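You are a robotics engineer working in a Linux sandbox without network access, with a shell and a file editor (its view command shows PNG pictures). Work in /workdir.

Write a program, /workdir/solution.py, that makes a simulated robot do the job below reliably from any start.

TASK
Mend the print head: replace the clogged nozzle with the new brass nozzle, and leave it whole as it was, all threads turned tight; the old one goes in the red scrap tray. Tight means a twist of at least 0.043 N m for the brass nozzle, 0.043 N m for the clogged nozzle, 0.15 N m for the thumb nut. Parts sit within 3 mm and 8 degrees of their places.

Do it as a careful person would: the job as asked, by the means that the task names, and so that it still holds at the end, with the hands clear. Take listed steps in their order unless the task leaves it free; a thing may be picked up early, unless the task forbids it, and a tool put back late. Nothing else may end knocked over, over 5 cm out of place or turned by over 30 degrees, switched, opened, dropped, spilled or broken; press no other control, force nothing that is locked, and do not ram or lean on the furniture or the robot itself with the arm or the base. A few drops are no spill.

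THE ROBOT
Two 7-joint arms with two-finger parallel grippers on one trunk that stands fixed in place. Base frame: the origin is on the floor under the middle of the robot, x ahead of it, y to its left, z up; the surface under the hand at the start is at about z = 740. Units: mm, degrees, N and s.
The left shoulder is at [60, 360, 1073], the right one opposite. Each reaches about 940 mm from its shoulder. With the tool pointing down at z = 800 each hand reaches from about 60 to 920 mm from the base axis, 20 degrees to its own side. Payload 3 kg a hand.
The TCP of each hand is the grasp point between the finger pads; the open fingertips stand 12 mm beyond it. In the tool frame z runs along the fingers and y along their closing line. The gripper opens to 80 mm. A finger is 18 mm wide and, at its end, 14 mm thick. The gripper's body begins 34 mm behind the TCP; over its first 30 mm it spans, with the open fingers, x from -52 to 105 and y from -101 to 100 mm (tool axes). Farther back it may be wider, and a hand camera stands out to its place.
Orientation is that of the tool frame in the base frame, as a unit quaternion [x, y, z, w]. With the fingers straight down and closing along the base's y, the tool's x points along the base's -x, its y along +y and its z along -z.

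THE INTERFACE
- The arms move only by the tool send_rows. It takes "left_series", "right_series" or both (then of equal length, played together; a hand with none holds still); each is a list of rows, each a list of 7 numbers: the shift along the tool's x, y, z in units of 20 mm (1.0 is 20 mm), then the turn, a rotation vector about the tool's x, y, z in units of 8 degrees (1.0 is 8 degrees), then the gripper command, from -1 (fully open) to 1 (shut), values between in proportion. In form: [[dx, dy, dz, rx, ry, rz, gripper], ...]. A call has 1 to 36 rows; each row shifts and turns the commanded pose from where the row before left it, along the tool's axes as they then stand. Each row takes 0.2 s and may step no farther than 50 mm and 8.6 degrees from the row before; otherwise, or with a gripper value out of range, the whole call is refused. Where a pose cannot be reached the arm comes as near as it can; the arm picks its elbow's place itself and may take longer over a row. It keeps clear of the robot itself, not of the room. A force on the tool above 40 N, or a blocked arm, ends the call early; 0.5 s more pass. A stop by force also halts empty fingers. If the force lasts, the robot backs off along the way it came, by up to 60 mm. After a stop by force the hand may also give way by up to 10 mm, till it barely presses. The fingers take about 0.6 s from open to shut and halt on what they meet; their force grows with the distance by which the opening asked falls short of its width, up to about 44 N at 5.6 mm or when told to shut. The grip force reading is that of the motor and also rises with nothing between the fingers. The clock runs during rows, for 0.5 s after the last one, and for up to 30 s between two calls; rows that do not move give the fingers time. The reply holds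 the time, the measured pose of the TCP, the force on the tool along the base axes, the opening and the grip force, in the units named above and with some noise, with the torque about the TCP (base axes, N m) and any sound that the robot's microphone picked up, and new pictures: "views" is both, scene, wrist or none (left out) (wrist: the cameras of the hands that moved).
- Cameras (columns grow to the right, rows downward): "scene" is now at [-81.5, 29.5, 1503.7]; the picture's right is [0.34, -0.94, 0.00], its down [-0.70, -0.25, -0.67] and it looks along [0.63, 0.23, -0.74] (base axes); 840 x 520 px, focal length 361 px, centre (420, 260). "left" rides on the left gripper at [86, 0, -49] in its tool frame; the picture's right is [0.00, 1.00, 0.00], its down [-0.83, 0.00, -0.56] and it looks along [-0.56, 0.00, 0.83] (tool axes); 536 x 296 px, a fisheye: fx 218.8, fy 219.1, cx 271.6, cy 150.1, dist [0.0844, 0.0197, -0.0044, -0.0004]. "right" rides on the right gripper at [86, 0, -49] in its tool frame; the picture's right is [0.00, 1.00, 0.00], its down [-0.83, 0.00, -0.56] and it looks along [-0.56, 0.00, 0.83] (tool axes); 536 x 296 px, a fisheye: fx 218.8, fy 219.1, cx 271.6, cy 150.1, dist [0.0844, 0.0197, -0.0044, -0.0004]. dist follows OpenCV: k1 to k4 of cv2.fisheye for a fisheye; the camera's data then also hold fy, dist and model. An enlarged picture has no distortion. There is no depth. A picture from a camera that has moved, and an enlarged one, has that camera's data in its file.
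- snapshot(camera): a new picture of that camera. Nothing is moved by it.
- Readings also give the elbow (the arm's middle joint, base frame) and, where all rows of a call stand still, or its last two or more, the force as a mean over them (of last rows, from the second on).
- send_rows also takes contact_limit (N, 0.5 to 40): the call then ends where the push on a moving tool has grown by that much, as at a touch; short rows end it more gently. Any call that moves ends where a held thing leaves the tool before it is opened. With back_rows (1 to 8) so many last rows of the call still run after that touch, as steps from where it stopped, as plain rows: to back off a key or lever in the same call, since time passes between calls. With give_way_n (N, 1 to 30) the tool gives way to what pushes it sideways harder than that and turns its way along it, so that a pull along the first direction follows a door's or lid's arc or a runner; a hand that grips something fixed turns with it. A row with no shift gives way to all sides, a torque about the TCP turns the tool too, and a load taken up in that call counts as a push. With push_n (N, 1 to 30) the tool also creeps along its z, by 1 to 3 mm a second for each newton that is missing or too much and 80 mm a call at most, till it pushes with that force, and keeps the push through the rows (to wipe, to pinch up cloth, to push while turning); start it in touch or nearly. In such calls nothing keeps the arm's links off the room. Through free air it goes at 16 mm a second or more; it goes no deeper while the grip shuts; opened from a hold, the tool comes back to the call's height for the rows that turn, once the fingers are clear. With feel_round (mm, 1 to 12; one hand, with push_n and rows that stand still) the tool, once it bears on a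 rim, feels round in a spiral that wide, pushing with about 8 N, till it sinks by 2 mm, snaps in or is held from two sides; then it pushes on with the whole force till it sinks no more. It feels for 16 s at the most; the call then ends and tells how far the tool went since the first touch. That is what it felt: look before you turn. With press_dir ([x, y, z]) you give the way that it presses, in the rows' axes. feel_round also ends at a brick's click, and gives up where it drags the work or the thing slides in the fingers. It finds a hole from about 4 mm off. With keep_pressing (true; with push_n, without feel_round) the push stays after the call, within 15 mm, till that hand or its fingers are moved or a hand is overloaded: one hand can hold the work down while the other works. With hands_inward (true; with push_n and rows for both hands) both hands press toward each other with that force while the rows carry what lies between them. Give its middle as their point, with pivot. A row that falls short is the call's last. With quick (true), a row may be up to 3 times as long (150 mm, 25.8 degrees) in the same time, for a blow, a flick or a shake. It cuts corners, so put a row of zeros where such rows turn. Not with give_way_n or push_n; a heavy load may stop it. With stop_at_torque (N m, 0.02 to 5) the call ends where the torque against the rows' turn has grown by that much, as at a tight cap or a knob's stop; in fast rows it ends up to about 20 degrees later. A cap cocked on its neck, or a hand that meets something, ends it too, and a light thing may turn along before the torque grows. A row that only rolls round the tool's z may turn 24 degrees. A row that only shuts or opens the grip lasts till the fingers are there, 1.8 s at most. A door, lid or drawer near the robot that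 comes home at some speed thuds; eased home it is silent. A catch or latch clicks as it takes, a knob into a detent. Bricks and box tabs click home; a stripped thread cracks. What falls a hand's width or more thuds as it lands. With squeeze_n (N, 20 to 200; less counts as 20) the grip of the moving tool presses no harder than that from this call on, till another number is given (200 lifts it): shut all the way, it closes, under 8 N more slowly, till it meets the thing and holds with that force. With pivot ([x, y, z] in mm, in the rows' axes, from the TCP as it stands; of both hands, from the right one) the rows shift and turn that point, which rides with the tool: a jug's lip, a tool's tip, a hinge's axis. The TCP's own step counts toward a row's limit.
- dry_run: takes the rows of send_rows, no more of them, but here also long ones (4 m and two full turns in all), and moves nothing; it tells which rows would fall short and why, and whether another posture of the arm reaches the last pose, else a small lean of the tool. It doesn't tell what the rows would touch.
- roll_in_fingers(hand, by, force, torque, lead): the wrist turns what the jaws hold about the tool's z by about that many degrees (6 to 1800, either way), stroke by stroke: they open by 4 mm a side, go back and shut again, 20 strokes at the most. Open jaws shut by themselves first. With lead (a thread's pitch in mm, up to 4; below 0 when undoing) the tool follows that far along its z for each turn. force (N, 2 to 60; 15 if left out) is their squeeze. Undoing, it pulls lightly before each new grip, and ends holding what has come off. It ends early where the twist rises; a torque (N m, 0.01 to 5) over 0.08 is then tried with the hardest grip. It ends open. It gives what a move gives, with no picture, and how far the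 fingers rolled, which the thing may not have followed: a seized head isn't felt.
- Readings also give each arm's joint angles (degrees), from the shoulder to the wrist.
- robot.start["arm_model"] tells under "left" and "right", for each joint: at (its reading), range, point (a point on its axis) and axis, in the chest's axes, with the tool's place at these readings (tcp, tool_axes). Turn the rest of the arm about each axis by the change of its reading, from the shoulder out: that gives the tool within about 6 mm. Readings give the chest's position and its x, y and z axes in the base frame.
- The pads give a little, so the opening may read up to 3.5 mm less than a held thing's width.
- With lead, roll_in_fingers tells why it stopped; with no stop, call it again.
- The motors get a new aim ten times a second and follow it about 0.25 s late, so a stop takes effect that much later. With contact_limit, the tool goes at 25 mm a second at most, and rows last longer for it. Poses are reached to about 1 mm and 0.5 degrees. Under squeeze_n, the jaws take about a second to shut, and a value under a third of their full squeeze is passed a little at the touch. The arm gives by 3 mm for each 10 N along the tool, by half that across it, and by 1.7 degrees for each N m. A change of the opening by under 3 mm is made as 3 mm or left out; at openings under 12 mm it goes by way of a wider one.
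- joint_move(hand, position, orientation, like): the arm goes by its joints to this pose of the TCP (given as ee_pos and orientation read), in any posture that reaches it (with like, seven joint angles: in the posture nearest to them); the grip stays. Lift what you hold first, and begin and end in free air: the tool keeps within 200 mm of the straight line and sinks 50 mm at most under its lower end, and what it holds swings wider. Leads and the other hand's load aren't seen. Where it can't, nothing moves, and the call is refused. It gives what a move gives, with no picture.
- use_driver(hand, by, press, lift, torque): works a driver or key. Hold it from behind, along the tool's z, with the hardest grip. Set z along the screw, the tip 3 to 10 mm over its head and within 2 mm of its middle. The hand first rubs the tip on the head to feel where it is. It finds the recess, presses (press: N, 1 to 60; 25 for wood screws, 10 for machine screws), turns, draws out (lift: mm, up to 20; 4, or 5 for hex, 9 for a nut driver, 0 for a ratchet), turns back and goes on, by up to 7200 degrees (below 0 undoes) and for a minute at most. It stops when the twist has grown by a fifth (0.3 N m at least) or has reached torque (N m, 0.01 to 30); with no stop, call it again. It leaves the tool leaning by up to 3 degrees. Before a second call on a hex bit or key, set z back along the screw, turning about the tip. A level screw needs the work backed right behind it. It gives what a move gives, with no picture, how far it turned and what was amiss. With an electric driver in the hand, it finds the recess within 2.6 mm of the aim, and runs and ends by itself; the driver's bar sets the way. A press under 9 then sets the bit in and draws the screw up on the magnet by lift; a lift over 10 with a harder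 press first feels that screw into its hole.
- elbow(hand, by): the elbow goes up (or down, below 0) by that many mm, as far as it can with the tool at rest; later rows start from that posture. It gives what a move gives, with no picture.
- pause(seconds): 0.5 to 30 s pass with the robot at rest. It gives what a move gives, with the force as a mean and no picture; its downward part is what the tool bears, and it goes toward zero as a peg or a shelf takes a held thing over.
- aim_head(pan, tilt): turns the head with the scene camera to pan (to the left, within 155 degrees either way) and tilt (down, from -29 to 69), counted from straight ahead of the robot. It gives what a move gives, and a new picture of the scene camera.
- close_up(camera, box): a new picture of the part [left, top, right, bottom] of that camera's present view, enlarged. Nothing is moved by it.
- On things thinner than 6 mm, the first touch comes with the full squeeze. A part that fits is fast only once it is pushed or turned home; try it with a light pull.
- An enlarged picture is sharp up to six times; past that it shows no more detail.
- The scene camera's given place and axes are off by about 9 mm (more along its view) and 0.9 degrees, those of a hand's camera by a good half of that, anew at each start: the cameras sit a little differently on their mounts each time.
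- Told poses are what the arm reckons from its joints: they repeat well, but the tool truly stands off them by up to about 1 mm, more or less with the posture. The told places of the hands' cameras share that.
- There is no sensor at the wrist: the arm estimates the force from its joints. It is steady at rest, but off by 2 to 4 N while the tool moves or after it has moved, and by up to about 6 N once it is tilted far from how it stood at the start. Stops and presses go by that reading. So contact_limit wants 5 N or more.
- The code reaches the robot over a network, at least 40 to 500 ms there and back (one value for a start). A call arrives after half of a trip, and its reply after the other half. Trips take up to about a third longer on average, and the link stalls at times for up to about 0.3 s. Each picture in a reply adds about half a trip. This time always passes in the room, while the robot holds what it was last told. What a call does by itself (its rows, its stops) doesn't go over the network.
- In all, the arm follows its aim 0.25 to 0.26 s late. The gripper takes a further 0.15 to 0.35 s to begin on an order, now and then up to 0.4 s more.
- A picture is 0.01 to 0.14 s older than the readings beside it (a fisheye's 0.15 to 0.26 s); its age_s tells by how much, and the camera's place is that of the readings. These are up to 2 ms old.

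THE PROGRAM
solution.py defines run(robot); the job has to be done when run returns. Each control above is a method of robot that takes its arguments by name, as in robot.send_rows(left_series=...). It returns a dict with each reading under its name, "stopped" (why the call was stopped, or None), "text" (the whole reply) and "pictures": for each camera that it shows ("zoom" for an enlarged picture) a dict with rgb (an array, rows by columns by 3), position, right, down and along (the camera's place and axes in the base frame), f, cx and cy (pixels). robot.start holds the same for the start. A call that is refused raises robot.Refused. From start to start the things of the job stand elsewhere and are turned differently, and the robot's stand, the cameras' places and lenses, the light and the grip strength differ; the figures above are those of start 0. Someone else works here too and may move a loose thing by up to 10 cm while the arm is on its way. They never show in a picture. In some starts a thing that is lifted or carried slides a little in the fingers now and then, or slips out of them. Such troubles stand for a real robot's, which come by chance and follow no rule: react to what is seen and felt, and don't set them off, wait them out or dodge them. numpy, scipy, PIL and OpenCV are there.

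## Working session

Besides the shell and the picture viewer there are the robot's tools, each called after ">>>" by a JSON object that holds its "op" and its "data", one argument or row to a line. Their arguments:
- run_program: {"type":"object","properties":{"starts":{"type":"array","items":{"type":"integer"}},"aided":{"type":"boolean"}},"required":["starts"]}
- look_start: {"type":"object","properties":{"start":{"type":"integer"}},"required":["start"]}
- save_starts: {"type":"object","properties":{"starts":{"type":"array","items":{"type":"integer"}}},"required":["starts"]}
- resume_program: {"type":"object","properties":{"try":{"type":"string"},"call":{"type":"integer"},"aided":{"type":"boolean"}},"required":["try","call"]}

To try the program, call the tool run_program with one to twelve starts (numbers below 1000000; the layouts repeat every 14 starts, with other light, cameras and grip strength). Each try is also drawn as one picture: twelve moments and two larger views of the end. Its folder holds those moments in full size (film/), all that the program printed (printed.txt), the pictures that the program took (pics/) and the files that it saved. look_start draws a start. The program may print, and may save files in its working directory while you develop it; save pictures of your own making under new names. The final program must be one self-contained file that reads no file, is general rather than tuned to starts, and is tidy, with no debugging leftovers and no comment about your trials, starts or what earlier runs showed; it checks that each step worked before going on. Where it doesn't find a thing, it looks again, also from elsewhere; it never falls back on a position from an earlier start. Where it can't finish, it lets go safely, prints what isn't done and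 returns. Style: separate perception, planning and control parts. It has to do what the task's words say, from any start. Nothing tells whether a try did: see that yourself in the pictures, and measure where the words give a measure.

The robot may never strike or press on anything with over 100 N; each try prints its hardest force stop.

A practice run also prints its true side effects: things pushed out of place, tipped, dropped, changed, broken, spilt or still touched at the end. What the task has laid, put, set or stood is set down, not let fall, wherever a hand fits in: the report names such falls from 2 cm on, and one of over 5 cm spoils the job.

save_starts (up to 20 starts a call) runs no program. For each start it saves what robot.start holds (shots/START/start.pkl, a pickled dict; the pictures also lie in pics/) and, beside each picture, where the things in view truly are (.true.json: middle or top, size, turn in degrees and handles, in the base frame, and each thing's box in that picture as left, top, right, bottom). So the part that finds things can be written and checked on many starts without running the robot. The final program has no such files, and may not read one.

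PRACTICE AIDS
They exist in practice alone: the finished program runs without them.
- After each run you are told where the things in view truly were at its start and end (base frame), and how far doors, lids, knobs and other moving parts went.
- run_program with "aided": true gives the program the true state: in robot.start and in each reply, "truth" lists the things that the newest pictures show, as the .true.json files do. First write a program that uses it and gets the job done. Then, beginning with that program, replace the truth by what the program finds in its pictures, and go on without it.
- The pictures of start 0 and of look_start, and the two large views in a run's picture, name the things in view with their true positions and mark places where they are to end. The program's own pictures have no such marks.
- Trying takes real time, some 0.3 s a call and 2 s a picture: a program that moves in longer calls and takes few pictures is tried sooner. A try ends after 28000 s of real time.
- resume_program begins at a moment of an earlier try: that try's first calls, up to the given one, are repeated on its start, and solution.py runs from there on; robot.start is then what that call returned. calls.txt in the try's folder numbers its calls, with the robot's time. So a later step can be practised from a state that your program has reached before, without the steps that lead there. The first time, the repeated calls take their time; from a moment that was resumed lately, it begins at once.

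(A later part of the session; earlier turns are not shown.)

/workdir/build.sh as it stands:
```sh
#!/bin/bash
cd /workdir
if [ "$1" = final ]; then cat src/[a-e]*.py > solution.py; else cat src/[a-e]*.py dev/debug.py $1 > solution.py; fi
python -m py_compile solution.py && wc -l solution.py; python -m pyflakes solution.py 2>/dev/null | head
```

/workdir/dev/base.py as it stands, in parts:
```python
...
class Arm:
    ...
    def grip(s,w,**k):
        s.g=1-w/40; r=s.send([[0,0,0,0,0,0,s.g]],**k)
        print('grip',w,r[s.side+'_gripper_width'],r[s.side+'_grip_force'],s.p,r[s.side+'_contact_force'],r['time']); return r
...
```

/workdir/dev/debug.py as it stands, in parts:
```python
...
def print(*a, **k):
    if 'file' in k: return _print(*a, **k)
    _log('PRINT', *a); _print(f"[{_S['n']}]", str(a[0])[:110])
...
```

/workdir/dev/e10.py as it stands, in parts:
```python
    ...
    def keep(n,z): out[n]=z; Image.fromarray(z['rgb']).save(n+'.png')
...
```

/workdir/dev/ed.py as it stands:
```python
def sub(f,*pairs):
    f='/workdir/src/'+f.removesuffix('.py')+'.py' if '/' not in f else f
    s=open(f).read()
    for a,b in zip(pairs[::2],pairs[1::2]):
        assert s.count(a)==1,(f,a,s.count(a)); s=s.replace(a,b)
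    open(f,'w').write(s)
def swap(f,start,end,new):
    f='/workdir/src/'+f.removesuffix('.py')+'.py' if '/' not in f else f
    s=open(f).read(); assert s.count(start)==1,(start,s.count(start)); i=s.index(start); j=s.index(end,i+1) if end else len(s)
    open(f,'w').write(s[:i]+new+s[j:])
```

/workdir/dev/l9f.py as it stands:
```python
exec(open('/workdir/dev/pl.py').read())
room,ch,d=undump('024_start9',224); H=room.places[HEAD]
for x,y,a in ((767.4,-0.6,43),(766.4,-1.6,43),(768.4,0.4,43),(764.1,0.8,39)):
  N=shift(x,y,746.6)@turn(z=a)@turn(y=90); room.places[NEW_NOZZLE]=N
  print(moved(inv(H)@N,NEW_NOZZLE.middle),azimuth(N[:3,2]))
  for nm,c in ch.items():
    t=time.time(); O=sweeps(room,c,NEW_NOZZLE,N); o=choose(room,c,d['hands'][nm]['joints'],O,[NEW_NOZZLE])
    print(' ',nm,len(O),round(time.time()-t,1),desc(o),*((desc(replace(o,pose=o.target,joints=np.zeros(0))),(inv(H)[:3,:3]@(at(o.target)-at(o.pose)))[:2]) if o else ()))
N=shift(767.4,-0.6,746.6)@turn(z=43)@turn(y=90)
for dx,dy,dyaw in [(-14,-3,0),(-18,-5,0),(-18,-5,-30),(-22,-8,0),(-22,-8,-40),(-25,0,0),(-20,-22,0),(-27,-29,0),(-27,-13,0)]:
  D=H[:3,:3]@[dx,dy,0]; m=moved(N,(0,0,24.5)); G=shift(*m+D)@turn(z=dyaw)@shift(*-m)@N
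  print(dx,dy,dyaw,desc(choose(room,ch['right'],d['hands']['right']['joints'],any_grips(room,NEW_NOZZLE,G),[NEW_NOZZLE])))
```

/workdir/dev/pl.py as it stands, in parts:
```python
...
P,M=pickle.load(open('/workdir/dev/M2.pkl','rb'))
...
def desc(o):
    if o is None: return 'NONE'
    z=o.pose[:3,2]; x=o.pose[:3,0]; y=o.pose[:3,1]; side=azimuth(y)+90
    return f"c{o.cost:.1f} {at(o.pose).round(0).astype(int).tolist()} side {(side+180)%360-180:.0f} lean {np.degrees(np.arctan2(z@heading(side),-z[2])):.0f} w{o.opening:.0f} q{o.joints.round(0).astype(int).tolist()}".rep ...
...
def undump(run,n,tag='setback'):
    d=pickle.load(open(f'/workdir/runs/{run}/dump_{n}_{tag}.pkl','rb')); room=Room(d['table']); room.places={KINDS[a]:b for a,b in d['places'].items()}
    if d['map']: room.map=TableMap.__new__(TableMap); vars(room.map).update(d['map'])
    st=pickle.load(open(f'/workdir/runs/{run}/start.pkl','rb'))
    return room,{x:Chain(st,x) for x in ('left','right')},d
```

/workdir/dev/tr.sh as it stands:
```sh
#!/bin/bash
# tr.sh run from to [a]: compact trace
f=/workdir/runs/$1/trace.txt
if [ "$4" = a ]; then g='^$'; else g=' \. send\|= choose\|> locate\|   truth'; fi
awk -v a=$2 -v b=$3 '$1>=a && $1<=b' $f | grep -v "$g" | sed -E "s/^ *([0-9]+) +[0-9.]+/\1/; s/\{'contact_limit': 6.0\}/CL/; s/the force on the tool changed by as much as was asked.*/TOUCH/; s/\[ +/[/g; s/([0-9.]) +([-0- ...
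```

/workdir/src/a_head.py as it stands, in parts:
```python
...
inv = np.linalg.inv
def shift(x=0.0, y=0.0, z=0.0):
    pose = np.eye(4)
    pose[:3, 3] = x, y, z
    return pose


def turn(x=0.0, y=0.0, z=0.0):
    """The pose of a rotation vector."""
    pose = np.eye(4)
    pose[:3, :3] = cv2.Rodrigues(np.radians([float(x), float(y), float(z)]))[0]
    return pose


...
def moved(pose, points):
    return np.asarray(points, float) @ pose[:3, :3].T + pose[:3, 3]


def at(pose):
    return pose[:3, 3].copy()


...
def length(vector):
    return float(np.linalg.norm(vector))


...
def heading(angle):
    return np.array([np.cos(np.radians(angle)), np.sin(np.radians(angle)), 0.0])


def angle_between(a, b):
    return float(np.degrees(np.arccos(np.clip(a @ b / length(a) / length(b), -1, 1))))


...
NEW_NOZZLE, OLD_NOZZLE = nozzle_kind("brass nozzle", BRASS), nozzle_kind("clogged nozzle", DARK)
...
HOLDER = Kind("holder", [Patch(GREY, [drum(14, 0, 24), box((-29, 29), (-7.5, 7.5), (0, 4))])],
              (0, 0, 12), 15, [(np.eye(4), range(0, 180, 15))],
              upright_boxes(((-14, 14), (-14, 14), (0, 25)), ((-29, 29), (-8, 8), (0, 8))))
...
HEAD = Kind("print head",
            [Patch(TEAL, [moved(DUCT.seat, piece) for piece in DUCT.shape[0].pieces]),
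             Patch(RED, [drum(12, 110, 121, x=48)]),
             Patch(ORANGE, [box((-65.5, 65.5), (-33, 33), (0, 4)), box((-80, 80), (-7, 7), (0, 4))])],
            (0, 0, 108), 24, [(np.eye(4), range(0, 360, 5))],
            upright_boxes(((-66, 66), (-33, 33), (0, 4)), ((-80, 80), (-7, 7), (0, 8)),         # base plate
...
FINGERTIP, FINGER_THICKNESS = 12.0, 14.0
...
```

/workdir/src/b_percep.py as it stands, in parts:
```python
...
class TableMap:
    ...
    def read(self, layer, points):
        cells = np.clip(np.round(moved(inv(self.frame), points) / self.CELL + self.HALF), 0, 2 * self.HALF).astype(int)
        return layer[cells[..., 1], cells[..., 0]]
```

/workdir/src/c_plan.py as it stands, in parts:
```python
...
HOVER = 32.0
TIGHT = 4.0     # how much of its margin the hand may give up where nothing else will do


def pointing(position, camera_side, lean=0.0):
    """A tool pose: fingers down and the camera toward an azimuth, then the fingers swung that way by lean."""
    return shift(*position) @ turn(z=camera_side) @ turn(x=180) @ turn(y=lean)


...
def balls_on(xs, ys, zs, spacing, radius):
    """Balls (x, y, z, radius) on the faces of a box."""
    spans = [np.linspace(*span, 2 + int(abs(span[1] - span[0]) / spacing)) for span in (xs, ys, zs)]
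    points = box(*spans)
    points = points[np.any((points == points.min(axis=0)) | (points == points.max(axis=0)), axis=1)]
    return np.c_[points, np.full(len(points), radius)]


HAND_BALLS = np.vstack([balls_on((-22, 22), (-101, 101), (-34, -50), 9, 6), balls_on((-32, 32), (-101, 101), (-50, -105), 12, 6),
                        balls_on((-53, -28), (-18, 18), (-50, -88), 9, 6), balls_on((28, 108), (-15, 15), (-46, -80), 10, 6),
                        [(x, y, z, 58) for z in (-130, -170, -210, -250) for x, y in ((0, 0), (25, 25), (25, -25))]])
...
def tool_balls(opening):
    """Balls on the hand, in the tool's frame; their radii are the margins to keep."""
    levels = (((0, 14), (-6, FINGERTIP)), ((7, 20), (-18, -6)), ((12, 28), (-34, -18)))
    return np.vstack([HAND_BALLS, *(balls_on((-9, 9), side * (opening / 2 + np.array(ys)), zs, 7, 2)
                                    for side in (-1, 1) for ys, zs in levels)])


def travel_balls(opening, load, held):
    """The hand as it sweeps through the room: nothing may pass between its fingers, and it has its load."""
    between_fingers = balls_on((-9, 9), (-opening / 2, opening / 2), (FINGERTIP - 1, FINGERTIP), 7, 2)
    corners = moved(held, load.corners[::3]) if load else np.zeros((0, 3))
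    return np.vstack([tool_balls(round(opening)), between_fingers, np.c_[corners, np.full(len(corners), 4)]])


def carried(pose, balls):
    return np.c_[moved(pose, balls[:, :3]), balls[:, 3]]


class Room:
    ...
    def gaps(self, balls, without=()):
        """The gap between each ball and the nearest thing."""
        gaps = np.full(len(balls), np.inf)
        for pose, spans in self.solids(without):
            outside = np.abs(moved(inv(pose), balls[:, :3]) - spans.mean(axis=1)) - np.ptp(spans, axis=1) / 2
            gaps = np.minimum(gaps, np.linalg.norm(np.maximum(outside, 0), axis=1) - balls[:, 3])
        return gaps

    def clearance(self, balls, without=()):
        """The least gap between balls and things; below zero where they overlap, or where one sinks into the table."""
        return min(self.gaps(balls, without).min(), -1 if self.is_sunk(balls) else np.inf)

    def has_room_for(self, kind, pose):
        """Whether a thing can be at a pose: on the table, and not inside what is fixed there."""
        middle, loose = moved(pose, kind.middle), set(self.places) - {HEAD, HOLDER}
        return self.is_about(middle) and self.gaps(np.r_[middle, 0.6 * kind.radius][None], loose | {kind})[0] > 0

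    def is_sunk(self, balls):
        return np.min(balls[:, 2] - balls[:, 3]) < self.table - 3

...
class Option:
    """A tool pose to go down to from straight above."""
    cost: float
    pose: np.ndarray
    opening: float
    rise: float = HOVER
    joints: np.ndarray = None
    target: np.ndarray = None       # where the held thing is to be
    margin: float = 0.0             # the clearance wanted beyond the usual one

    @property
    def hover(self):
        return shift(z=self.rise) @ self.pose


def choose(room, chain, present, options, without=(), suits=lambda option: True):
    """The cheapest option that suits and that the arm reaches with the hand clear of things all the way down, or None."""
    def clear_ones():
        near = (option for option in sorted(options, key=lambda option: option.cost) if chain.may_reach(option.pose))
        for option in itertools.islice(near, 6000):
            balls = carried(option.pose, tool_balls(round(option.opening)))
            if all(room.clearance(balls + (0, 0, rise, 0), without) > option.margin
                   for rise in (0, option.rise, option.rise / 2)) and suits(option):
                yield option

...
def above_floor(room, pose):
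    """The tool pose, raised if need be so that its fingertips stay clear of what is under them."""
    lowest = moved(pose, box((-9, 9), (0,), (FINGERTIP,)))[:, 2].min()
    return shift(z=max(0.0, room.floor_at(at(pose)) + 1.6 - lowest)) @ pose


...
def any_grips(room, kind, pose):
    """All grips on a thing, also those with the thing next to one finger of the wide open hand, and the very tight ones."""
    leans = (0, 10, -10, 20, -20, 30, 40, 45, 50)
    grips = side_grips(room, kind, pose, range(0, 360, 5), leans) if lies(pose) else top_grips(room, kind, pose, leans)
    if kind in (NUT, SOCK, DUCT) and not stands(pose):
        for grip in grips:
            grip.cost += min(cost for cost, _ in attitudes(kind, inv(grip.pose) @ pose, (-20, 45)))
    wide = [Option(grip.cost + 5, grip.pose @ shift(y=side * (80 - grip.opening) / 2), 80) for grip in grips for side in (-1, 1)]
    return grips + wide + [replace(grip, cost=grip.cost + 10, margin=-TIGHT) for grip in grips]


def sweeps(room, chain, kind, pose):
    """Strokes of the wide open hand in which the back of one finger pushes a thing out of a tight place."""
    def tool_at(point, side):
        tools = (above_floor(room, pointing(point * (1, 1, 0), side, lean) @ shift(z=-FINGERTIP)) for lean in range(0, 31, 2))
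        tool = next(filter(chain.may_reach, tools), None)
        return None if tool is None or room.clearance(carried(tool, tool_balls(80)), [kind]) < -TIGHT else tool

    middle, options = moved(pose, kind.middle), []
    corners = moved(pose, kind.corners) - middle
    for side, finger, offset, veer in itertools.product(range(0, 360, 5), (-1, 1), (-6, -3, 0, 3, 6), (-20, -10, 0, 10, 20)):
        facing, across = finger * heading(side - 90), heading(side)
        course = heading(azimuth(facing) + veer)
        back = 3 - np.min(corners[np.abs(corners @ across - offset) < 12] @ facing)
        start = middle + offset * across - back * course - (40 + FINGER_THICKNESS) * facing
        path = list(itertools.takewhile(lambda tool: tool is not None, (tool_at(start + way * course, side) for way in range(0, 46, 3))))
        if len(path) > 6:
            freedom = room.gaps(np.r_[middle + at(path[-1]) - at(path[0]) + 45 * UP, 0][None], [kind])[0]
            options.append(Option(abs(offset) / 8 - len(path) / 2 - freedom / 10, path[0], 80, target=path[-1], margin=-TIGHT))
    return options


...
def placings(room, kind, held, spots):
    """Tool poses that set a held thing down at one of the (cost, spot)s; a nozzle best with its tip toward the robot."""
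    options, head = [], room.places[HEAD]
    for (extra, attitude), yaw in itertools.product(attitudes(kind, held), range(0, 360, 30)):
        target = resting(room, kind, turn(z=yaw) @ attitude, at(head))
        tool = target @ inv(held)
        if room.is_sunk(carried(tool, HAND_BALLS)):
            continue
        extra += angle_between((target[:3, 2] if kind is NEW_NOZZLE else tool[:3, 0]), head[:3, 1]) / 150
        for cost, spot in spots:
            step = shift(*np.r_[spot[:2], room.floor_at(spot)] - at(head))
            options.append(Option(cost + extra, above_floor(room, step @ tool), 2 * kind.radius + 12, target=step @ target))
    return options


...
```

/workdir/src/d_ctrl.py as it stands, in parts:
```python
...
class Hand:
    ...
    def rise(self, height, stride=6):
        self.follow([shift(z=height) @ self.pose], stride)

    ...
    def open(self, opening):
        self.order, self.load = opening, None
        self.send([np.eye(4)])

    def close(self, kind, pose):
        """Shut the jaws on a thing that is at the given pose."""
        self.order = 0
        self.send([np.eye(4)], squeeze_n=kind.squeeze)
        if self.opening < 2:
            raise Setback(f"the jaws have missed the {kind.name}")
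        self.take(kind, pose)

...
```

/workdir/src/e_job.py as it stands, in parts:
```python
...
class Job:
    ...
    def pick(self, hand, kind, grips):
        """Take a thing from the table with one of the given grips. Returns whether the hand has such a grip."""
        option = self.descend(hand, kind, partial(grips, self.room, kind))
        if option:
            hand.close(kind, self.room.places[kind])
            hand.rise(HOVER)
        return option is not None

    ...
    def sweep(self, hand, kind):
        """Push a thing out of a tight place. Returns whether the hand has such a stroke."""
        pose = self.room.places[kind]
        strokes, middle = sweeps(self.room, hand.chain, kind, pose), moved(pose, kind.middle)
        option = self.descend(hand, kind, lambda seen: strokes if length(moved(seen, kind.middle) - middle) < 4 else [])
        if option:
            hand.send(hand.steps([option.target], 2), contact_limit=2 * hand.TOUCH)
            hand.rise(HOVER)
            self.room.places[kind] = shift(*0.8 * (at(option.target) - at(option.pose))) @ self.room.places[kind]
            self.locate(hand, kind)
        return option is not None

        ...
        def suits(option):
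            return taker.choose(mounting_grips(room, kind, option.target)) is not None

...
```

```bash
cd /workdir && cat > /tmp/e4.py <<'E'
exec(open('/workdir/dev/ed.py').read())
sub('c_plan', """        back = 3 - np.min(""", """        if angle_between(course, (middle - at(room.places[HEAD])) * (1, 1, 0)) > 85:
            continue
        back = 3 - np.min(""", 'pushes a thing out of a tight place."""\n    def tool_at', 'pushes a thing away from the print head."""\n    def tool_at')
E
python /tmp/e4.py; python dev/mkres.py 024_start9 dump_224_setback.pkl 'job.find(NEW_NOZZLE); job.put_on(NEW_NOZZLE)' && ./build.sh dev/res.py
```

```text
1801 solution.py
```

>>> {"op": "resume_program", "data": {
  "try": "024_start9",
  "call": 224,
  "aided": true
}}

```text
start 9: the program ran to its end; ended at 661 s after 34 calls; force stops 1, the hardest at 40 N; side effects: none; picture: runs/028_start9/film.png
truly, at the start (base frame, mm): fan duct middle [730.0, 53.0, 846.0], turned -90.0 degrees; brass nozzle middle [780.0, 12.0, 746.0], turned -47.0 degrees; thumb nut middle [730.0, 98.0, 852.0], turned -90.0 degrees; red scrap tray top [695.0, 276.0, 744.0], turned -83.0 degrees; red scrap tray middle [695.0, 276.0, 751.0], turned -83.0 degrees
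truly, at the end (base frame, mm): fan duct middle [648.0, 172.0, 748.0], turned -60.0 degrees; brass nozzle middle [776.0, -8.0, 746.0], turned -49.0 degrees; silicone sock middle [630.0, 29.0, 752.0], turned -60.0 degrees; thumb nut middle [631.0, 110.0, 748.0], turned 44.0 degrees; clogged nozzle middle [694.0, 284.0, 751.0], turned 120.0 degrees; red scrap tray top [695.0, 276.0, 744.0], turned -83.0 degrees; leaflet middle [1041.0, 64.0, 873.0], turned -93.0 degrees; red scrap tray middle [695.0, 276.0, 751.0], turned -83.0 degrees

  File "solution.py", line 1478, in approach
    hand.travel(option)
    ~~~~~~~~~~~^^^^^^^^
  File "solution.py", line 1143, in travel
    self.follow(poses)
    ~~~~~~~~~~~^^^^^^^
  File "solution.py", line 1120, in follow
    raise Setback(f"the {self.side} arm was stopped: {stopped}")
<run_path>.Setback: the right arm was stopped: stopped in row 26 (right hand): the force on the tool passed its limit at 40 N (the readings are from after the stop); the commanded pose is now the measured one

calls 34 time 660.4 cpu 25
```

```bash
cd /workdir && W=200 dev/tr.sh 028_start9 7 40 a| grep -v "descend\|= pick \|File\|\^" | head -50
```

```text
7   = search pic8 brass 740.08 <lambda> .. 2 -> ((1.00 [767.2 0.6 746.6]z[72 69 0]y-149) (1.00 [767.1 0.6 746.6]z[73 69 0]y-140) (0.01 [785.1 44.5 746.6]z[5 -100 0]y89))
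7      truth [780.0, 12.0, 746.0] yaw -47.0 tilt 90 mine [780.6 13.3 746.6] tilt 90.0
7  = scan  -> True
7 > put_on brass
7  > pick left brass mounting_grips
7    = choose left (brass) -> None
7  > pick_anyhow brass (left right)
7   > pick left brass any_grips
7     = choose left (brass) -> None 4.0s
7   > pick right brass any_grips
7     = choose right (brass) -> None 3.1s
7   > sweep left brass
7     = choose left (brass) -> <c-3.1 [813.2 80.1 754.3] s-20 l4 w80 q[19,71,2,48,-3,57,-179]>
7     = choose left (brass) -> <c-3.1 [813.2 80.1 754.3] s-20 l4 w80 q[19,71,2,48,-3,57,-179]>
8     . send l 36  [797.1 71.5 929.3] s8 l3 w 80.0 F [0.8 0. 0.2] [7 57 26 57 -23 68 -142]
9     . send l 12  [812.6 80.2 785.7] s-20 l4 w 80.0 F [0.5 -0.8 1.4]
10     . send l 1  [813.6 79.5 787.7] s-20 l4 w 80.0 F [1. 1.4 1.2]
11     . send l 1  [812.8 80.2 785.4] s-20 l4 w 80.0 F [0.8 1. 0.]
12     . send l 2  [812.8 80.2 785.4] s-20 l4 w 80.0 F [0.8 1. -0.4]
12     > locate left brass
13      = search pic14 brass 740.08  -> ((0.75 [766.3 -0.9 746.6]z[72 69 0]y-132) (0.70 [764.4 1.2 746.6]z[78 62 0]y36) (0.34 [805. 28.6 746.6]z[-87 -50 0]y-75) (0.00 [798.6 36.4 746.6]z[84 54 0]y-147
13         truth [780.0, 12.0, 746.0] yaw -47.0 tilt 90 mine [779.6 12. 746.6] tilt 90.0
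13        located [766.3 -0.9 746.6]z[72 69 0]y-132 truth [780.0, 12.0, 746.0] -47.0 90
13     = choose left (brass) -> <c-4.0 [813.2 80.1 754.3] s-20 l4 w80 q[19,71,2,48,-3,57,-179]>
14     . send l 1  [813. 80.5 785.5] s-20 l4 w 80.0 F [0.5 0.6 0.4]
15     . send l 1  [813.5 79.7 787.2] s-20 l4 w 80.0 F [-0.1 -0.3 0.2]
16     . send l 1  [813.4 79.8 785.6] s-20 l4 w 80.0 F [0.3 0.8 0.3]
17     . send l 1  [813.6 79.4 787.1] s-20 l4 w 80.0 F [0.3 0.8 0.]
18      . send l 7 CL [812.4 80.8 757.9] s-20 l4 w 80.0 F [1.6 0. 1.2]
19      . send l 4 CL [813.6 80.3 754.8] s-20 l4 w 80.0 F [0.2 1. 0.6]
19     = lower left [813.2 80.1 754.3]z[7 -2 -100]y-20 2 -> 0.52
20    . send l 13 {'contact_limit': 12.0} [805. 56.8 755.3] s-20 l4 w 80.0 F [0.8 2.3 0.4] [11 78 25 42 -28 59 -170]
21    . send l 6  [805.2 57.6 787.5] s-20 l4 w 80.0 F [0.7 -0.5 -0.4]
21    > locate left brass
22     = search pic23 brass 740.08  -> ((0.58 [760.7 -19.4 746.6]z[79 61 0]y-142) (0.35 [800.8 8.2 746.6]z[-86 -51 0]y31) (0.21 [758.4 -16.6 746.6]z[87 50 0]y-105) (0.00 [822.1 54.7 746.6]z[-28 -96 0]
22        truth [776.0, -8.0, 746.0] yaw -49.0 tilt 90 mine [775.3 -8.1 746.6] tilt 90.0
22       located [760.7 -19.4 746.6]z[79 61 0]y-141 truth [776.0, -8.0, 746.0] -49.0 90
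22   = sweep  -> True
22   > pick left brass any_grips
22     = choose left (brass) -> None 3.8s
22   > pick right brass any_grips
22     = choose right (brass) -> <c19.4 [775.8 -10.1 756.6] s103 l30 w51 q[18,70,5,52,30,58,81]> 4.2s
22     > park left
22      = choose left -> <c1.1 [330. 359.9 1100.] s-180 l0 w80 q[-2,-55,2,159,1,76,-1]>
23      . elbo l 0 {'by': 300} [805. 57.6 787.1] s-20 l4 w 80.0 F [0.8 0.3 -0.7] [14 72 16 48 -18 58 -172]
24      . send l 35  [331.4 360.8 1099.4] s-180 l0 w 80.0 F [1.7 -0.4 1.4] [-4 -54 3 159 3  76 -3]
25      . send l 1  [330.4 360.5 1100.8] s180 l-0 w 80.0 F [0.8 0.4 0.1]
26      . send l 1  [329.5 360.3 1099.8] s180 l0 w 80.0 F [0.6 0.8 1.3]
27      . send l 1  [329.9 359.3 1099.7] s-180 l0 w 80.0 F [1.6 -0.1 0.7]
28      . send l 1  [329.9 359.8 1100.8] s-180 l-0 w 80.0 F [0.9 -0.3 0.3]
```

View /workdir/runs/028_start9/film.png

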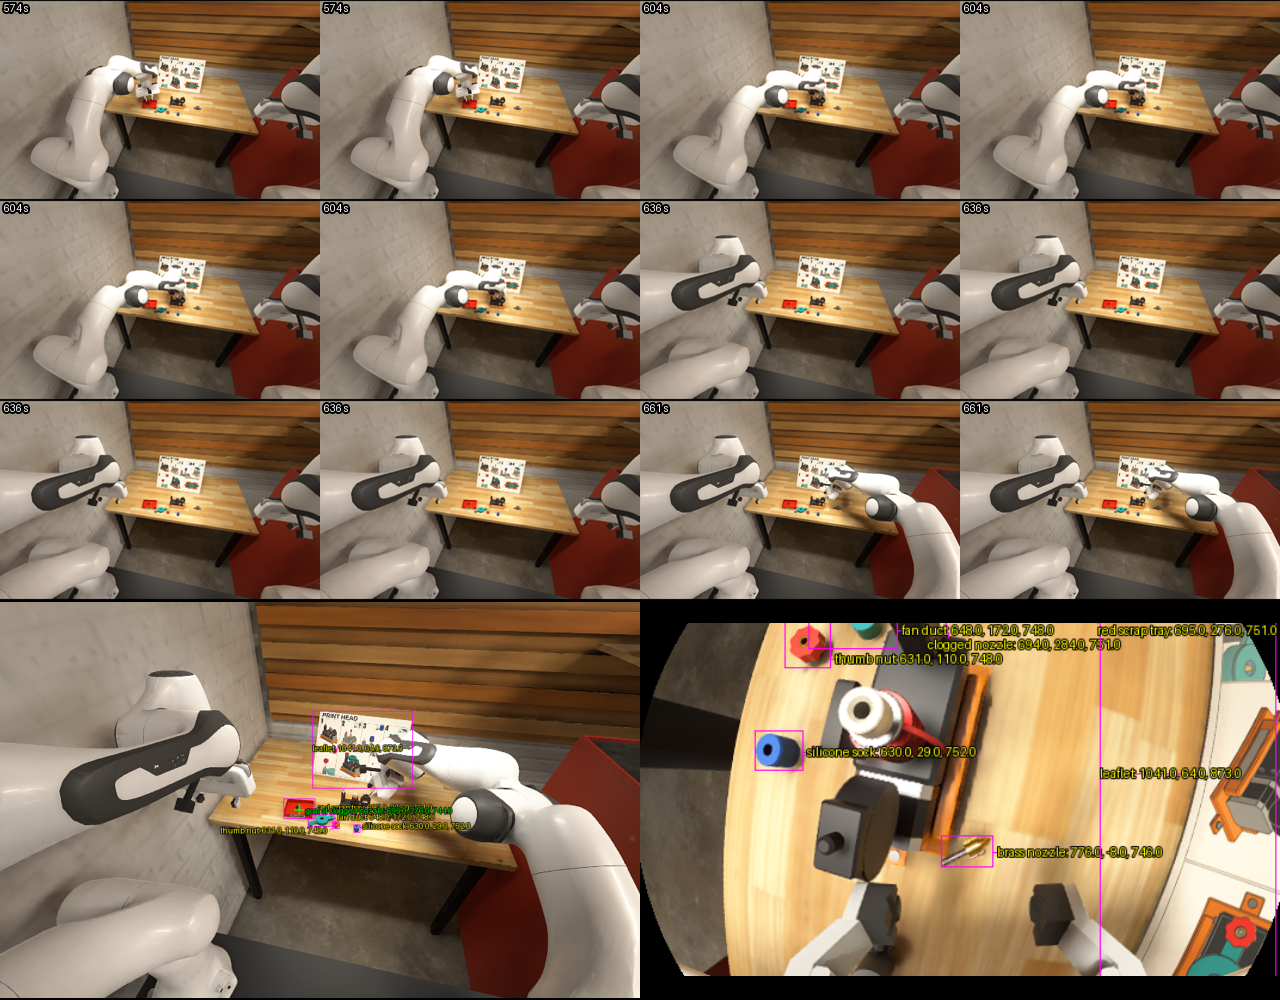

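```bash
cd /workdir && W=260 dev/tr.sh 028_start9 29 40 a| grep -v "descend\|= pick \|File\|\^" | head -14; ls runs/028_start9/*.pkl; cat > dev/l9j.py <<'E'
exec(open('/workdir/dev/pl.py').read())
room,ch,d=undump('028_start9',34); h=d['hands']['right']; print(at(h['pose']),h['joints'],h['opening']); c=ch['right']
for w in (51,80): print(w,room.gaps(carried(h['pose'],tool_balls(w))).min())
o=choose(room,c,h['joints'],any_grips(room,NEW_NOZZLE,room.places[NEW_NOZZLE]),[NEW_NOZZLE]); print(desc(o))
for r in (0,8,16,24,32,48,64,80,100): print(r,[round(room.gaps(carried(shift(z=r)@o.pose,tool_balls(w)),[NEW_NOZZLE]).min(),1) for w in (51,80)])
E
python dev/l9j.py
```

```text
29      . send l 2  [329.7 359.7 1100.8] s-180 l-0 w 80.0 F [0.6 0.6 0.2]
29     > calibrate right
29      = choose right -> <c0.5 [669.8 49.6 1025.1] s-180 l0 w80 q[32,37,3,71,-2,72,35]>
30      . send r 32  [669.7 49.6 1025.2] s180 l-0 w 80.0 F [-0.8 -1.3 -0.1] [24 38 14 71 -9 72 38]
31      . send r 1  [669.5 49.6 1025.3] s180 l-0 w 80.0 F [-1.1 -1.2 -0.2]
32      . send r 2  [669.5 49.6 1025.3] s180 l-0 w 80.0 F [-1.1 -1.2 -0.2]
33      = calibrate_on_pads pic34 -> ([-4. -0.5 0.7 0.1 0. -0.1] 0.90)
33     = choose right (brass) -> <c18.9 [775.8 -10.1 756.6] s103 l30 w51 q[18,70,5,52,30,58,81]> 4.2s
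34     . send r 26  [776.9 -12. 832.4] s103 l30 w 50.9 F [1.8 0.2 1.3] [14 65 12 55 22 60 84]  the force on the tool passed its limit at 40 N (the reading {}
34   ! pick Setback('the right arm was stopped: stopped in row 26 (right hand): the force on the tool passed its limit at 40 N (the readings are from after the stop); the commanded pose is now the measured one')
34  ! pick_anyhow Setback('the right arm was stopped: stopped in row 26 (right hand): the force on the tool passed its limit at 40 N (the readings are from after the stop); the commanded pose is now the measured one')
34 ! put_on Setback('the right arm was stopped: stopped in row 26 (right hand): the force on the tool passed its limit at 40 N (the readings are from after the stop); the commanded pose is now the measured one')
34 Traceback (most recent call last):
runs/028_start9/dump_34_setback.pkl
runs/028_start9/rec.pkl
runs/028_start9/start.pkl
[776.9 -12.  832.4] [13.6 65.1 12.1 55.2 22.5 59.5 84.3] 50.9
51 -1.9411561907623138
80 -1.8306559855674038
c18.8 [776,-10,757] side 103 lean 30 w51 q[18,70,5,52,30,58,81]
0 [np.float64(-2.7), np.float64(-2.7)]
8 [np.float64(-2.5), np.float64(-2.5)]
16 [np.float64(-2.5), np.float64(-2.5)]
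24 [np.float64(-2.5), np.float64(-2.5)]
32 [np.float64(-2.0), np.float64(-2.0)]
48 [np.float64(-2.0), np.float64(-2.0)]
64 [np.float64(-2.0), np.float64(-2.0)]
80 [np.float64(-2.0), np.float64(-2.0)]
100 [np.float64(8.0), np.float64(8.1)]
```

```bash
cd /workdir && cat > /tmp/e5.py <<'E'
exec(open('/workdir/dev/ed.py').read())
sub('c_plan', """TIGHT = 4.0     # how much of its margin the hand may give up where nothing else will do
""", """TIGHT = 4.0     # how much of its margin the hand may give up where nothing else will do
WARY = 112.0    # the height from which it then feels its way down
""",
"for rise in (0, option.rise, option.rise / 2)) and suits(option):", "for rise in np.linspace(0, option.rise, 1 + int(np.ceil(option.rise / 16)))) and suits(option):",
"[replace(grip, cost=grip.cost + 10, margin=-TIGHT) for grip in grips]", "[replace(grip, cost=grip.cost + 10, rise=WARY, margin=-TIGHT) for grip in grips]",
"path[0], 80, target=path[-1], margin=-TIGHT))", "path[0], 80, WARY, target=path[-1], margin=-TIGHT))")
sub('e_job', """            hand.close(kind, self.room.places[kind])
            hand.rise(HOVER)
""", """            hand.close(kind, self.room.places[kind])
            hand.rise(option.rise)
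""", """contact_limit=2 * hand.TOUCH)
            hand.rise(HOVER)
""", """contact_limit=2 * hand.TOUCH)
            hand.rise(option.rise)
""")
E
python /tmp/e5.py; ./build.sh dev/res.py
```

```text
1802 solution.py
```

>>> {"op": "resume_program", "data": {
  "try": "024_start9",
  "call": 224,
  "aided": true
}}

```text
start 9: the program ran to its end; ended at 669 s after 31 calls; force stops 0; side effects: none; picture: runs/029_start9/film.png
truly, at the start (base frame, mm): fan duct middle [730.0, 53.0, 846.0], turned -90.0 degrees; brass nozzle middle [780.0, 12.0, 746.0], turned -47.0 degrees; thumb nut middle [730.0, 98.0, 852.0], turned -90.0 degrees; red scrap tray top [695.0, 276.0, 744.0], turned -83.0 degrees; red scrap tray middle [695.0, 276.0, 751.0], turned -83.0 degrees
truly, at the end (base frame, mm): fan duct middle [648.0, 172.0, 748.0], turned -60.0 degrees; brass nozzle middle [785.0, -9.0, 747.0], turned 109.0 degrees; silicone sock middle [630.0, 29.0, 752.0], turned -60.0 degrees; thumb nut middle [631.0, 110.0, 748.0], turned 44.0 degrees; clogged nozzle middle [694.0, 284.0, 751.0], turned 120.0 degrees; red scrap tray top [695.0, 276.0, 744.0], turned -83.0 degrees; leaflet middle [1041.0, 64.0, 873.0], turned -93.0 degrees; red scrap tray middle [695.0, 276.0, 751.0], turned -83.0 degrees
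^^^^^^^^
  File "solution.py", line 1731, in g
    try: r = f(*a, **k)
             ~^^^^^^^^^
  File "solution.py", line 1503, in pick
    option = self.descend(hand, kind, partial(grips, self.room, kind))
  File "solution.py", line 1731, in g
    try: r = f(*a, **k)
             ~^^^^^^^^^
  File "solution.py", line 1496, in descend
    raise Setback(f"the hand meets something on its way down to the {kind.name}")
<run_path>.Setback: the hand meets something on its way down to the brass nozzle

calls 31 time 669.0 cpu 28
```

```bash
cd /workdir && W=220 dev/tr.sh 029_start9 7 40 a| grep -v "descend\|= pick \|File\|\^\|None\|send . 1 " | head -44
```

```text
7     . send l 5  [803. 80.3 865.9] s-15 l2 w 80.0 F [0.3 -1.3 0.1]
9     . send l 2  [803.2 82.1 865.7] s-15 l2 w 80.0 F [0.1 -1.2 0.2]
9     > locate left brass
10      = search pic11 brass 740.08  -> ((0.62 [764.8 0.7 746.6]z[77 64 0]y-128) (0.57 [764.3 1.2 746.6]z[79 61 0]y44) (0.30 [801.3 33. 746.6]z[-72 -69 0]y-112) (0.00 [803.9 68. 746.6]z[78 -62 0]y-107))
10         truth [780.0, 12.0, 746.0] yaw -47.0 tilt 90 mine [779.1 12.5 746.6] tilt 90.0
10        located [764.8 0.7 746.6]z[77 64 0]y-128 truth [780.0, 12.0, 746.0] -47.0 90
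10     = choose left (brass) -> <c-5.6 [803.5 81.7 754.] s-15 l2 w80 q[19,61,3,54,-3,63,-173]>
11      . send l 27 CL [804.4 81.7 757.6] s-15 l2 w 80.0 F [0.7 0.4 0.9] [9 76 25 46 -29 60 -166]
12      . send l 4 CL [802.9 81.1 754.3] s-15 l2 w 80.0 F [0.4 -0.1 0.]
12     = lower left [803.5 81.7 754.]z[3 -1 -100]y-15 2 -> 0.31
13    . send l 12 {'contact_limit': 12.0} [805.1 58.9 754.8] s-15 l4 w 80.0 F [1. 0.9 0.3]
14    . send l 19  [805.2 58.6 866.7] s-15 l4 w 80.0 F [-0.1 0.3 -0.2] [9 65 27 50 -27 65 -164]
14    > locate left brass
15     = search pic16 brass 740.08  -> ((0.58 [767.5 -16.8 746.6]z[92 38 0]y13) (0.33 [765.4 -10.9 746.6]z[98 19 0]y-150) (0.29 [813.2 0.9 746.6]z[-94 -33 0]y-9) (0.00 [836.2 46.6 746.6]z[-83 -56 0]y-79))
15        truth [785.0, -9.0, 747.0] yaw 109.0 tilt 90 mine [784.6 -9.7 746.6] tilt 90.0
15       located [767.5 -16.8 746.6]z[92 38 0]y13 truth [785.0, -9.0, 747.0] 109.0 90
15   = sweep  -> True
15   > pick left brass any_grips
15   > pick right brass any_grips
15     = choose right (brass) -> <c18.4 [784.9 -11.7 756.6] s97 l30 w51 q[18,60,4,58,30,59,87]> 3.9s
15     > park left
15      = choose left -> <c1.0 [330. 359.9 1100.] s-180 l0 w80 q[-2,-55,2,159,1,76,-1]>
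16      . elbo l 0 {'by': 300} [805.3 58.6 867.] s-15 l4 w 80.0 F [0.9 0.2 -0.3] [13 64 18 51 -18 64 -167]
17      . send l 34  [330.6 359.8 1098.6] s-180 l-0 w 80.0 F [0.4 -0.2 0.8] [-6 -55 5 160 4  75 -4]
19      . send l 2  [329.6 359.6 1099.7] s-180 l0 w 80.0 F [-0.2 -0.3 -0.6]
19     > calibrate right
19      = choose right -> <c0.5 [669.8 49.6 1025.1] s-180 l0 w80 q[32,37,3,71,-2,72,35]>
20      . send r 32  [669.8 49.4 1024.8] s-180 l0 w 80.0 F [-0.8 1.6 -0.3] [24 38 14 71 -9 72 38]
21      . send r 2  [669.7 49.2 1025.] s-180 l0 w 80.0 F [-1.1 1.6 -0.9]
22      = calibrate_on_pads pic23 -> ([-3.9 -0.4 0.9 0.1 0. -0.1] 0.90)
22     = choose right (brass) -> <c17.9 [784.9 -11.7 756.6] s97 l30 w51 q[18,60,4,58,30,59,87]> 3.9s
23     . send r 20  [785.2 -11.8 869.1] s97 l30 w 50.9 F [-0.9 2.4 1.2] [14 61 12 58 23 57 90]
27     . send r 2  [785.1 -12.2 867.9] s98 l30 w 50.9 F [-1.3 0.6 -1.2]
27     > locate right brass
28      = search pic29 brass 740.08  -> ((0.68 [766.7 -15.7 746.6]z[95 32 0]y109) (0.42 [762.5 2.7 746.6]z[0 100 0]y-105) (0.35 [765.2 55.3 746.6]z[-10 -99 0]y91) (0.10 [764.5 -9.6 746.6]z[99 14 0]y1))
28         truth [785.0, -9.0, 747.0] yaw 109.0 tilt 90 mine [784.2 -9.7 746.6] tilt 90.0
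28        located [766.7 -15.7 746.6]z[95 32 0]y63 truth [785.0, -9.0, 747.0] 109.0 90
28     = choose right (brass) -> <c17.5 [784.5 -11.7 756.6] s99 l30 w51 q[18,61,4,57,30,60,86]> 4.0s
30      . send r 27 CL [783.7 -12.1 796.7] s99 l30 w 50.9 F [-0.8 2.4 1.] [14 69 12 54 23 55 86]  TOUCH
31      . send r 9 CL [783.9 -12.3 796.6] s99 l30 w 50.9 F [-0.3 -0.7 -0.5]   TOUCH
31     = lower right [784.5 -11.7 756.6]z[-8 49 -87]y99 2 -> 40.02
31   ! pick Setback('the hand meets something on its way down to the brass nozzle')
31  ! pick_anyhow Setback('the hand meets something on its way down to the brass nozzle')
31 ! put_on Setback('the hand meets something on its way down to the brass nozzle')
```

```bash
cd /workdir && cat > dev/l9j.py <<'E'
exec(open('/workdir/dev/pl.py').read())
room,ch,d=undump('029_start9',31); h=d['hands']['right']; H=room.places[HEAD]
def near(T):
    B=tool_balls(51); P=carried(T,B); out=[]
    for k,(frame,*spans) in enumerate(HEAD.solids):
        spans=np.array(spans,float); o=np.abs(moved(inv(H),P[:,:3])-spans.mean(1))-np.ptp(spans,axis=1)/2
        g=np.linalg.norm(np.maximum(o,0),axis=1); i=g.argmin()
        if g[i]<16: print('  ',k,spans.tolist(),round(g[i],1),'tool',B[i,:3],'head',moved(inv(H),P[i,:3]))
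near(h['pose'])
for p in ((-63,-8,65),(-63,8,65),(-57,-8,98),(-57,8,98),(-42,0,106),(0,0,100),(-57,-8,82),(-57,8,82)): print(p,moved(inv(h['pose'])@H,p))
E
python dev/l9j.py; python - <<'E'
import cv2
im=cv2.imread('/workdir/runs/029_start9/film.png'); print(im.shape)
E
ls runs/029_start9/film | tail -3
```

```text
   3 [[-57.0, 57.0], [-21.0, 21.0], [0.0, 48.0]] 1.8 tool [  3.   -34.83  12.  ] head [-58.83 -18.19  47.64]
   8 [[-63.0, -21.0], [-8.0, 8.0], [48.0, 82.0]] 1.2 tool [  9.  -45.5  -6. ] head [-64.22  -8.22  66.22]
   9 [[-57.0, -27.0], [-8.0, 8.0], [82.0, 98.0]] 10.4 tool [ 22.  -48.3 -34. ] head [-67.39  -5.87  96.97]
(-63, -8, 65) [  9.46 -45.54  -4.32]
(-63, 8, 65) [ 11.53 -61.36  -3.12]
(-57, -8, 98) [ 31.13 -44.64 -29.9 ]
(-57, 8, 98) [ 33.2  -60.46 -28.7 ]
(-42, 0, 106) [ 49.01 -50.31 -28.79]
(0, 0, 100) [ 81.94 -44.02  -2.78]
(-57, -8, 82) [ 23.11 -44.64 -16.06]
(-57, 8, 82) [ 25.18 -60.46 -14.86]
(1000, 1280, 3)
09_644s.png
10_669s.png
11_669s.png
```

```bash
cd /workdir && cat > /tmp/e6.py <<'E'
exec(open('/workdir/dev/ed.py').read())
swap('c_plan', 'HAND_BALLS = np.vstack(', 'def travel_balls', '''@lru_cache(maxsize=2)
def body_balls(tight=False):
    """Balls on the hand's body, camera and wrist, in the tool's frame; their radii are the margins to keep."""
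    boxes = (((-22, 22), (-101, 101), (-34, -50)), ((-32, 32), (-101, 101), (-50, -105)),
             ((-53, -28), (-18, 18), (-50, -88)), ((28, 108), (-15, 15), (-46, -80)))
    wrist = [(x, y, z, 58) for z in (-130, -170, -210, -250) for x, y in ((0, 0), (25, 25), (25, -25))]
    return np.vstack([wrist, *(balls_on(*spans, *((4, 2) if tight else (10, 6))) for spans in boxes)])


@lru_cache(maxsize=128)
def tool_balls(opening, tight=False):
    """Balls on the whole hand. The tight ones are many, and keep no more margin than the hand's errors need."""
    levels = (((0, FINGER_THICKNESS), (-6, FINGERTIP)), ((7, 20), (-18, -6)), ((12, 28), (-34, -18)))
    return np.vstack([body_balls(tight), *(balls_on((-9, 9), side * (opening / 2 + np.array(ys)), zs, 3 if tight else 7, 2)
                                           for side in (-1, 1) for ys, zs in levels)])


''')
sub('c_plan', """TIGHT = 4.0     # how much of its margin the hand may give up where nothing else will do
WARY = 112.0    # the height from which it then feels its way down
""", """WARY = 112.0    # the height from which the hand feels its way down into a tight place
""",
"""    margin: float = 0.0             # the clearance wanted beyond the usual one
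""", """    margin: float = 0.0             # the clearance wanted beyond the usual one
    tight: bool = False             # whether less than the usual one has to do
""",
"""            balls = carried(option.pose, tool_balls(round(option.opening)))
            if all(room.clearance(balls + (0, 0, rise, 0), without) > option.margin
                   for rise in np.linspace(0, option.rise, 1 + int(np.ceil(option.rise / 16)))) and suits(option):
""", """            balls = tool_balls(round(option.opening), option.tight)
            rises = np.linspace(0, option.rise, 1 + int(np.ceil(option.rise / 16)))
            if all(room.is_clear(shift(z=rise) @ option.pose, balls, without, option.margin) for rise in rises) and suits(option):
""",
"""    def has_room_for(self""", """    def is_clear(self, pose, balls, without=(), margin=0):
        \"\"\"Whether balls carried to a pose keep clear of things. A few of them are tried first, which mostly tells.\"\"\"
        return all(self.clearance(carried(pose, some), without) > margin for some in (balls[::1 + len(balls) // 300], balls))

    def has_room_for(self""",
"rise=WARY, margin=-TIGHT)", "rise=WARY, tight=True)", "target=path[-1], margin=-TIGHT)", "target=path[-1], tight=True)",
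"return None if tool is None or room.clearance(carried(tool, tool_balls(80)), [kind]) < -TIGHT else tool", "return tool if tool is not None and room.is_clear(tool, tool_balls(80, True), [kind]) else None",
"carried(tool, HAND_BALLS)", "carried(tool, body_balls())")
E
python /tmp/e6.py; python dev/l9f.py
```

```text
[-33.72 -55.4    6.52] 43.0
  left 2 3.9 c-2.9 [814,79,754] side -20 lean 4 w80 q[19,62,3,52,-3,62,-179] c-2.9 [805,56,754] side -20 lean 4 w80 q[] [-22.53   8.26]
  right 0 1.9 NONE
[-34.72 -54.4    6.52] 43.0
  left 1 3.2 c-2.6 [813,78,754] side -20 lean 4 w80 q[19,62,3,52,-3,62,-178] c-2.6 [805,58,754] side -20 lean 4 w80 q[] [-19.72   7.23]
  right 0 1.9 NONE
[-32.73 -56.41   6.52] 43.0
  left 3 3.8 c-4.7 [804,82,754] side -15 lean 2 w80 q[19,61,3,54,-3,63,-173] c-4.7 [806,58,754] side -15 lean 4 w80 q[] [-23.8   -1.64]
  right 0 1.9 NONE
[-33.61 -53.23   6.52] 39.0
  left 0 2.9 NONE
  right 0 1.9 NONE
-14 -3 0 NONE
-18 -5 0 NONE
-18 -5 -30 NONE
-22 -8 0 NONE
-22 -8 -40 NONE
-25 0 0 NONE
-20 -22 0 c21.4 [807,-7,756] side 88 lean 50 w45 q[14,63,6,59,54,54,77]
-27 -29 0 NONE
-27 -13 0 c10.8 [798,-14,757] side 88 lean 45 w38 q[15,69,7,57,50,50,76]
```

```bash
cd /workdir && cat > dev/l9k.py <<'E'
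exec(open('/workdir/dev/pl.py').read())
room,ch,d=undump('024_start9',224); H=room.places[HEAD]; room.places.pop(NEW_NOZZLE,None)
for k in list(room.places):
    if k not in (HEAD,HOLDER): del room.places[k]
def slack(c,pose):
    s=moved(inv(pose),c.shoulder); return c.reach-np.hypot(length(s[:2])-length(c.wrist[:2]),s[2]-c.wrist[2])
c=ch['right']
for cx,cy,a in ((776,-8,41),(785,-9,19),(782,-4,25)):
  N=shift(cx,cy,746.6)@turn(z=a)@turn(y=90)@shift(z=-18.5); mid=moved(N,(0,0,24.5)); C=moved(N,NEW_NOZZLE.corners)-mid
  res=[]
  for side,lean,off in itertools.product(range(0,360,5),list(range(-9,12,3))+list(range(15,61,5)),(0,)):
    T=above_floor(room,pointing(mid+off*heading(side),side,lean)@shift(z=-4)); u=T[:3,1]
    inl=np.abs(C@heading(side)-off)<12; lo,hi=(C[inl]@u).min(),(C[inl]@u).max()
    for w,y in ((hi-lo+7,(hi+lo)/2),(80,hi+3.5-40),(80,lo-3.5+40)):
        G=T@shift(y=y)
        if slack(c,G)<0: continue
        B=tool_balls(round(w),True)
        if not room.is_clear(G,B): continue
        g=min(room.gaps(carried(shift(z=r)@G,B)).min() for r in (0,16,32,48,64,80,96))
        res.append((round(float(g),1),side,lean,round(w),round(y),round(slack(c,G))))
  res.sort(reverse=True); print(cx,cy,a,len(res)); print('  narrow',[r for r in res if r[3]<80][:4]); print('  wide',[r for r in res if r[3]==80][:4])
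E
time python dev/l9k.py
```

```text
776 -8 41 0
  narrow []
  wide []
785 -9 19 0
  narrow []
  wide []
782 -4 25 0
  narrow []
  wide []
real	0m2.990s
user	0m3.121s
sys	0m0.056s
```

```bash
cd /workdir && cat > dev/l9k.py <<'E'
exec(open('/workdir/dev/pl.py').read())
room,ch,d=undump('024_start9',224); H=room.places[HEAD]; room.places.pop(NEW_NOZZLE,None)
def slack(c,pose):
    s=moved(inv(pose),c.shoulder); return c.reach-np.hypot(length(s[:2])-length(c.wrist[:2]),s[2]-c.wrist[2])
SP=np.array([s[1:] for s in HEAD.solids],float); M=SP.mean(2); Hf=np.ptp(SP,axis=2)/2
def sg(G,B,skip=()):
    P=moved(inv(H)@G,B[:,:3]); o=np.abs(P[:,None]-M)-Hf; g=np.linalg.norm(np.maximum(o,0),axis=2)+np.minimum(o.max(2),0)-B[:,3:]+2
    g[:,list(skip)]=99; i,k=np.unravel_index(g.argmin(),g.shape); return round(float(g[i,k]),1),int(k),B[i,:3].round().astype(int).tolist()
c=ch['right']
for cx,cy,a in ((776,-8,41),(785,-9,19)):
  N=shift(cx,cy,746.6)@turn(z=a)@turn(y=90)@shift(z=-18.5); mid=moved(N,(0,0,24.5)); C=moved(N,NEW_NOZZLE.corners)-mid
  res=[]
  for side,lean,off in itertools.product(range(-30,215,5),list(range(-6,12,2))+list(range(15,66,5)),(-5,0,5)):
    T=above_floor(room,pointing(mid+off*heading(side),side,lean)@shift(z=-4)); u=T[:3,1]
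    inl=np.abs(C@heading(side)-off)<12; lo,hi=(C[inl]@u).min(),(C[inl]@u).max()
    for w,y in ((hi-lo+6,(hi+lo)/2),(80,hi+3-40),(80,lo-3+40)):
        G=T@shift(y=y); B=tool_balls(round(w),True)
        if slack(c,G)<0 or room.is_sunk(carried(G,B[::20])) or sg(G,B[::25])[0]<-3: continue
        g=min(sg(shift(z=r)@G,B) for r in (0,20,40,60,80))
        res.append((g,side,lean,off,round(w),round(y),round(slack(c,G))))
  res.sort(reverse=True); print(cx,cy,a,len(res))
  for r in [r for r in res if r[4]<80][:4]+[r for r in res if r[4]==80][:4]: print('  ',r)
E
time python dev/l9k.py
```

```text
776 -8 41 322
   ((-1.3, 3, [9, -26, 12]), 105, 25, -5, 41, -6, 4)
   ((-1.5, 3, [9, -26, 12]), 105, 30, -5, 41, -6, 4)
   ((-1.7, 3, [9, -26, 12]), 105, 40, -5, 41, -6, 1)
   ((-1.7, 3, [9, -26, 12]), 105, 35, -5, 41, -6, 3)
   ((3.2, 1, [-9, -40, 4]), 105, 55, -5, 80, -25, 12)
   ((3.1, 1, [-9, -40, 4]), 105, 50, -5, 80, -25, 15)
   ((2.2, 1, [-9, -40, 12]), 110, 45, -5, 80, -25, 5)
   ((2.1, 1, [-6, -40, 9]), 110, 50, -5, 80, -25, 2)
785 -9 19 343
   ((1.4, 8, [22, -69, -34]), 85, 55, 5, 24, 3, 24)
   ((0.4, 3, [9, -33, 12]), 100, 25, -5, 43, -6, 3)
   ((0.3, 3, [9, -36, 12]), 100, 30, -5, 43, -6, 4)
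   ((0.2, 3, [9, -36, 12]), 100, 35, -5, 43, -6, 4)
   ((4.8, 7, [-32, -81, -70]), 0, 4, 5, 80, 30, 1)
   ((2.3, 7, [-32, -81, -70]), 0, 6, 5, 80, 30, 7)
   ((0.5, 8, [-53, -18, -69]), -5, 4, 5, 80, 29, 3)
   ((0.3, 8, [-53, -18, -69]), -5, 2, 0, 80, 29, 1)
real	0m32.330s
user	0m28.793s
sys	0m3.735s
```

```bash
cd /workdir && python dev/mkres.py 024_start9 dump_224_setback.pkl 'H = room.places[HEAD]; hand = job.hands[0]
    for y in (-25,):
        o = Option(0, pointing(moved(H, (-4, y, 70)), 0, -10), 0, 80)
        o.joints = hand.chain.postures([o.hover], hand.joints)[0][0]; hand.travel(o)
        print("left", hand.lower(o.pose, 2, 2), moved(inv(H), at(hand.pose))); hand.look(at(hand.pose), 2.5); hand.rise(80)' && ./build.sh dev/res.py
```

```text
1814 solution.py
```

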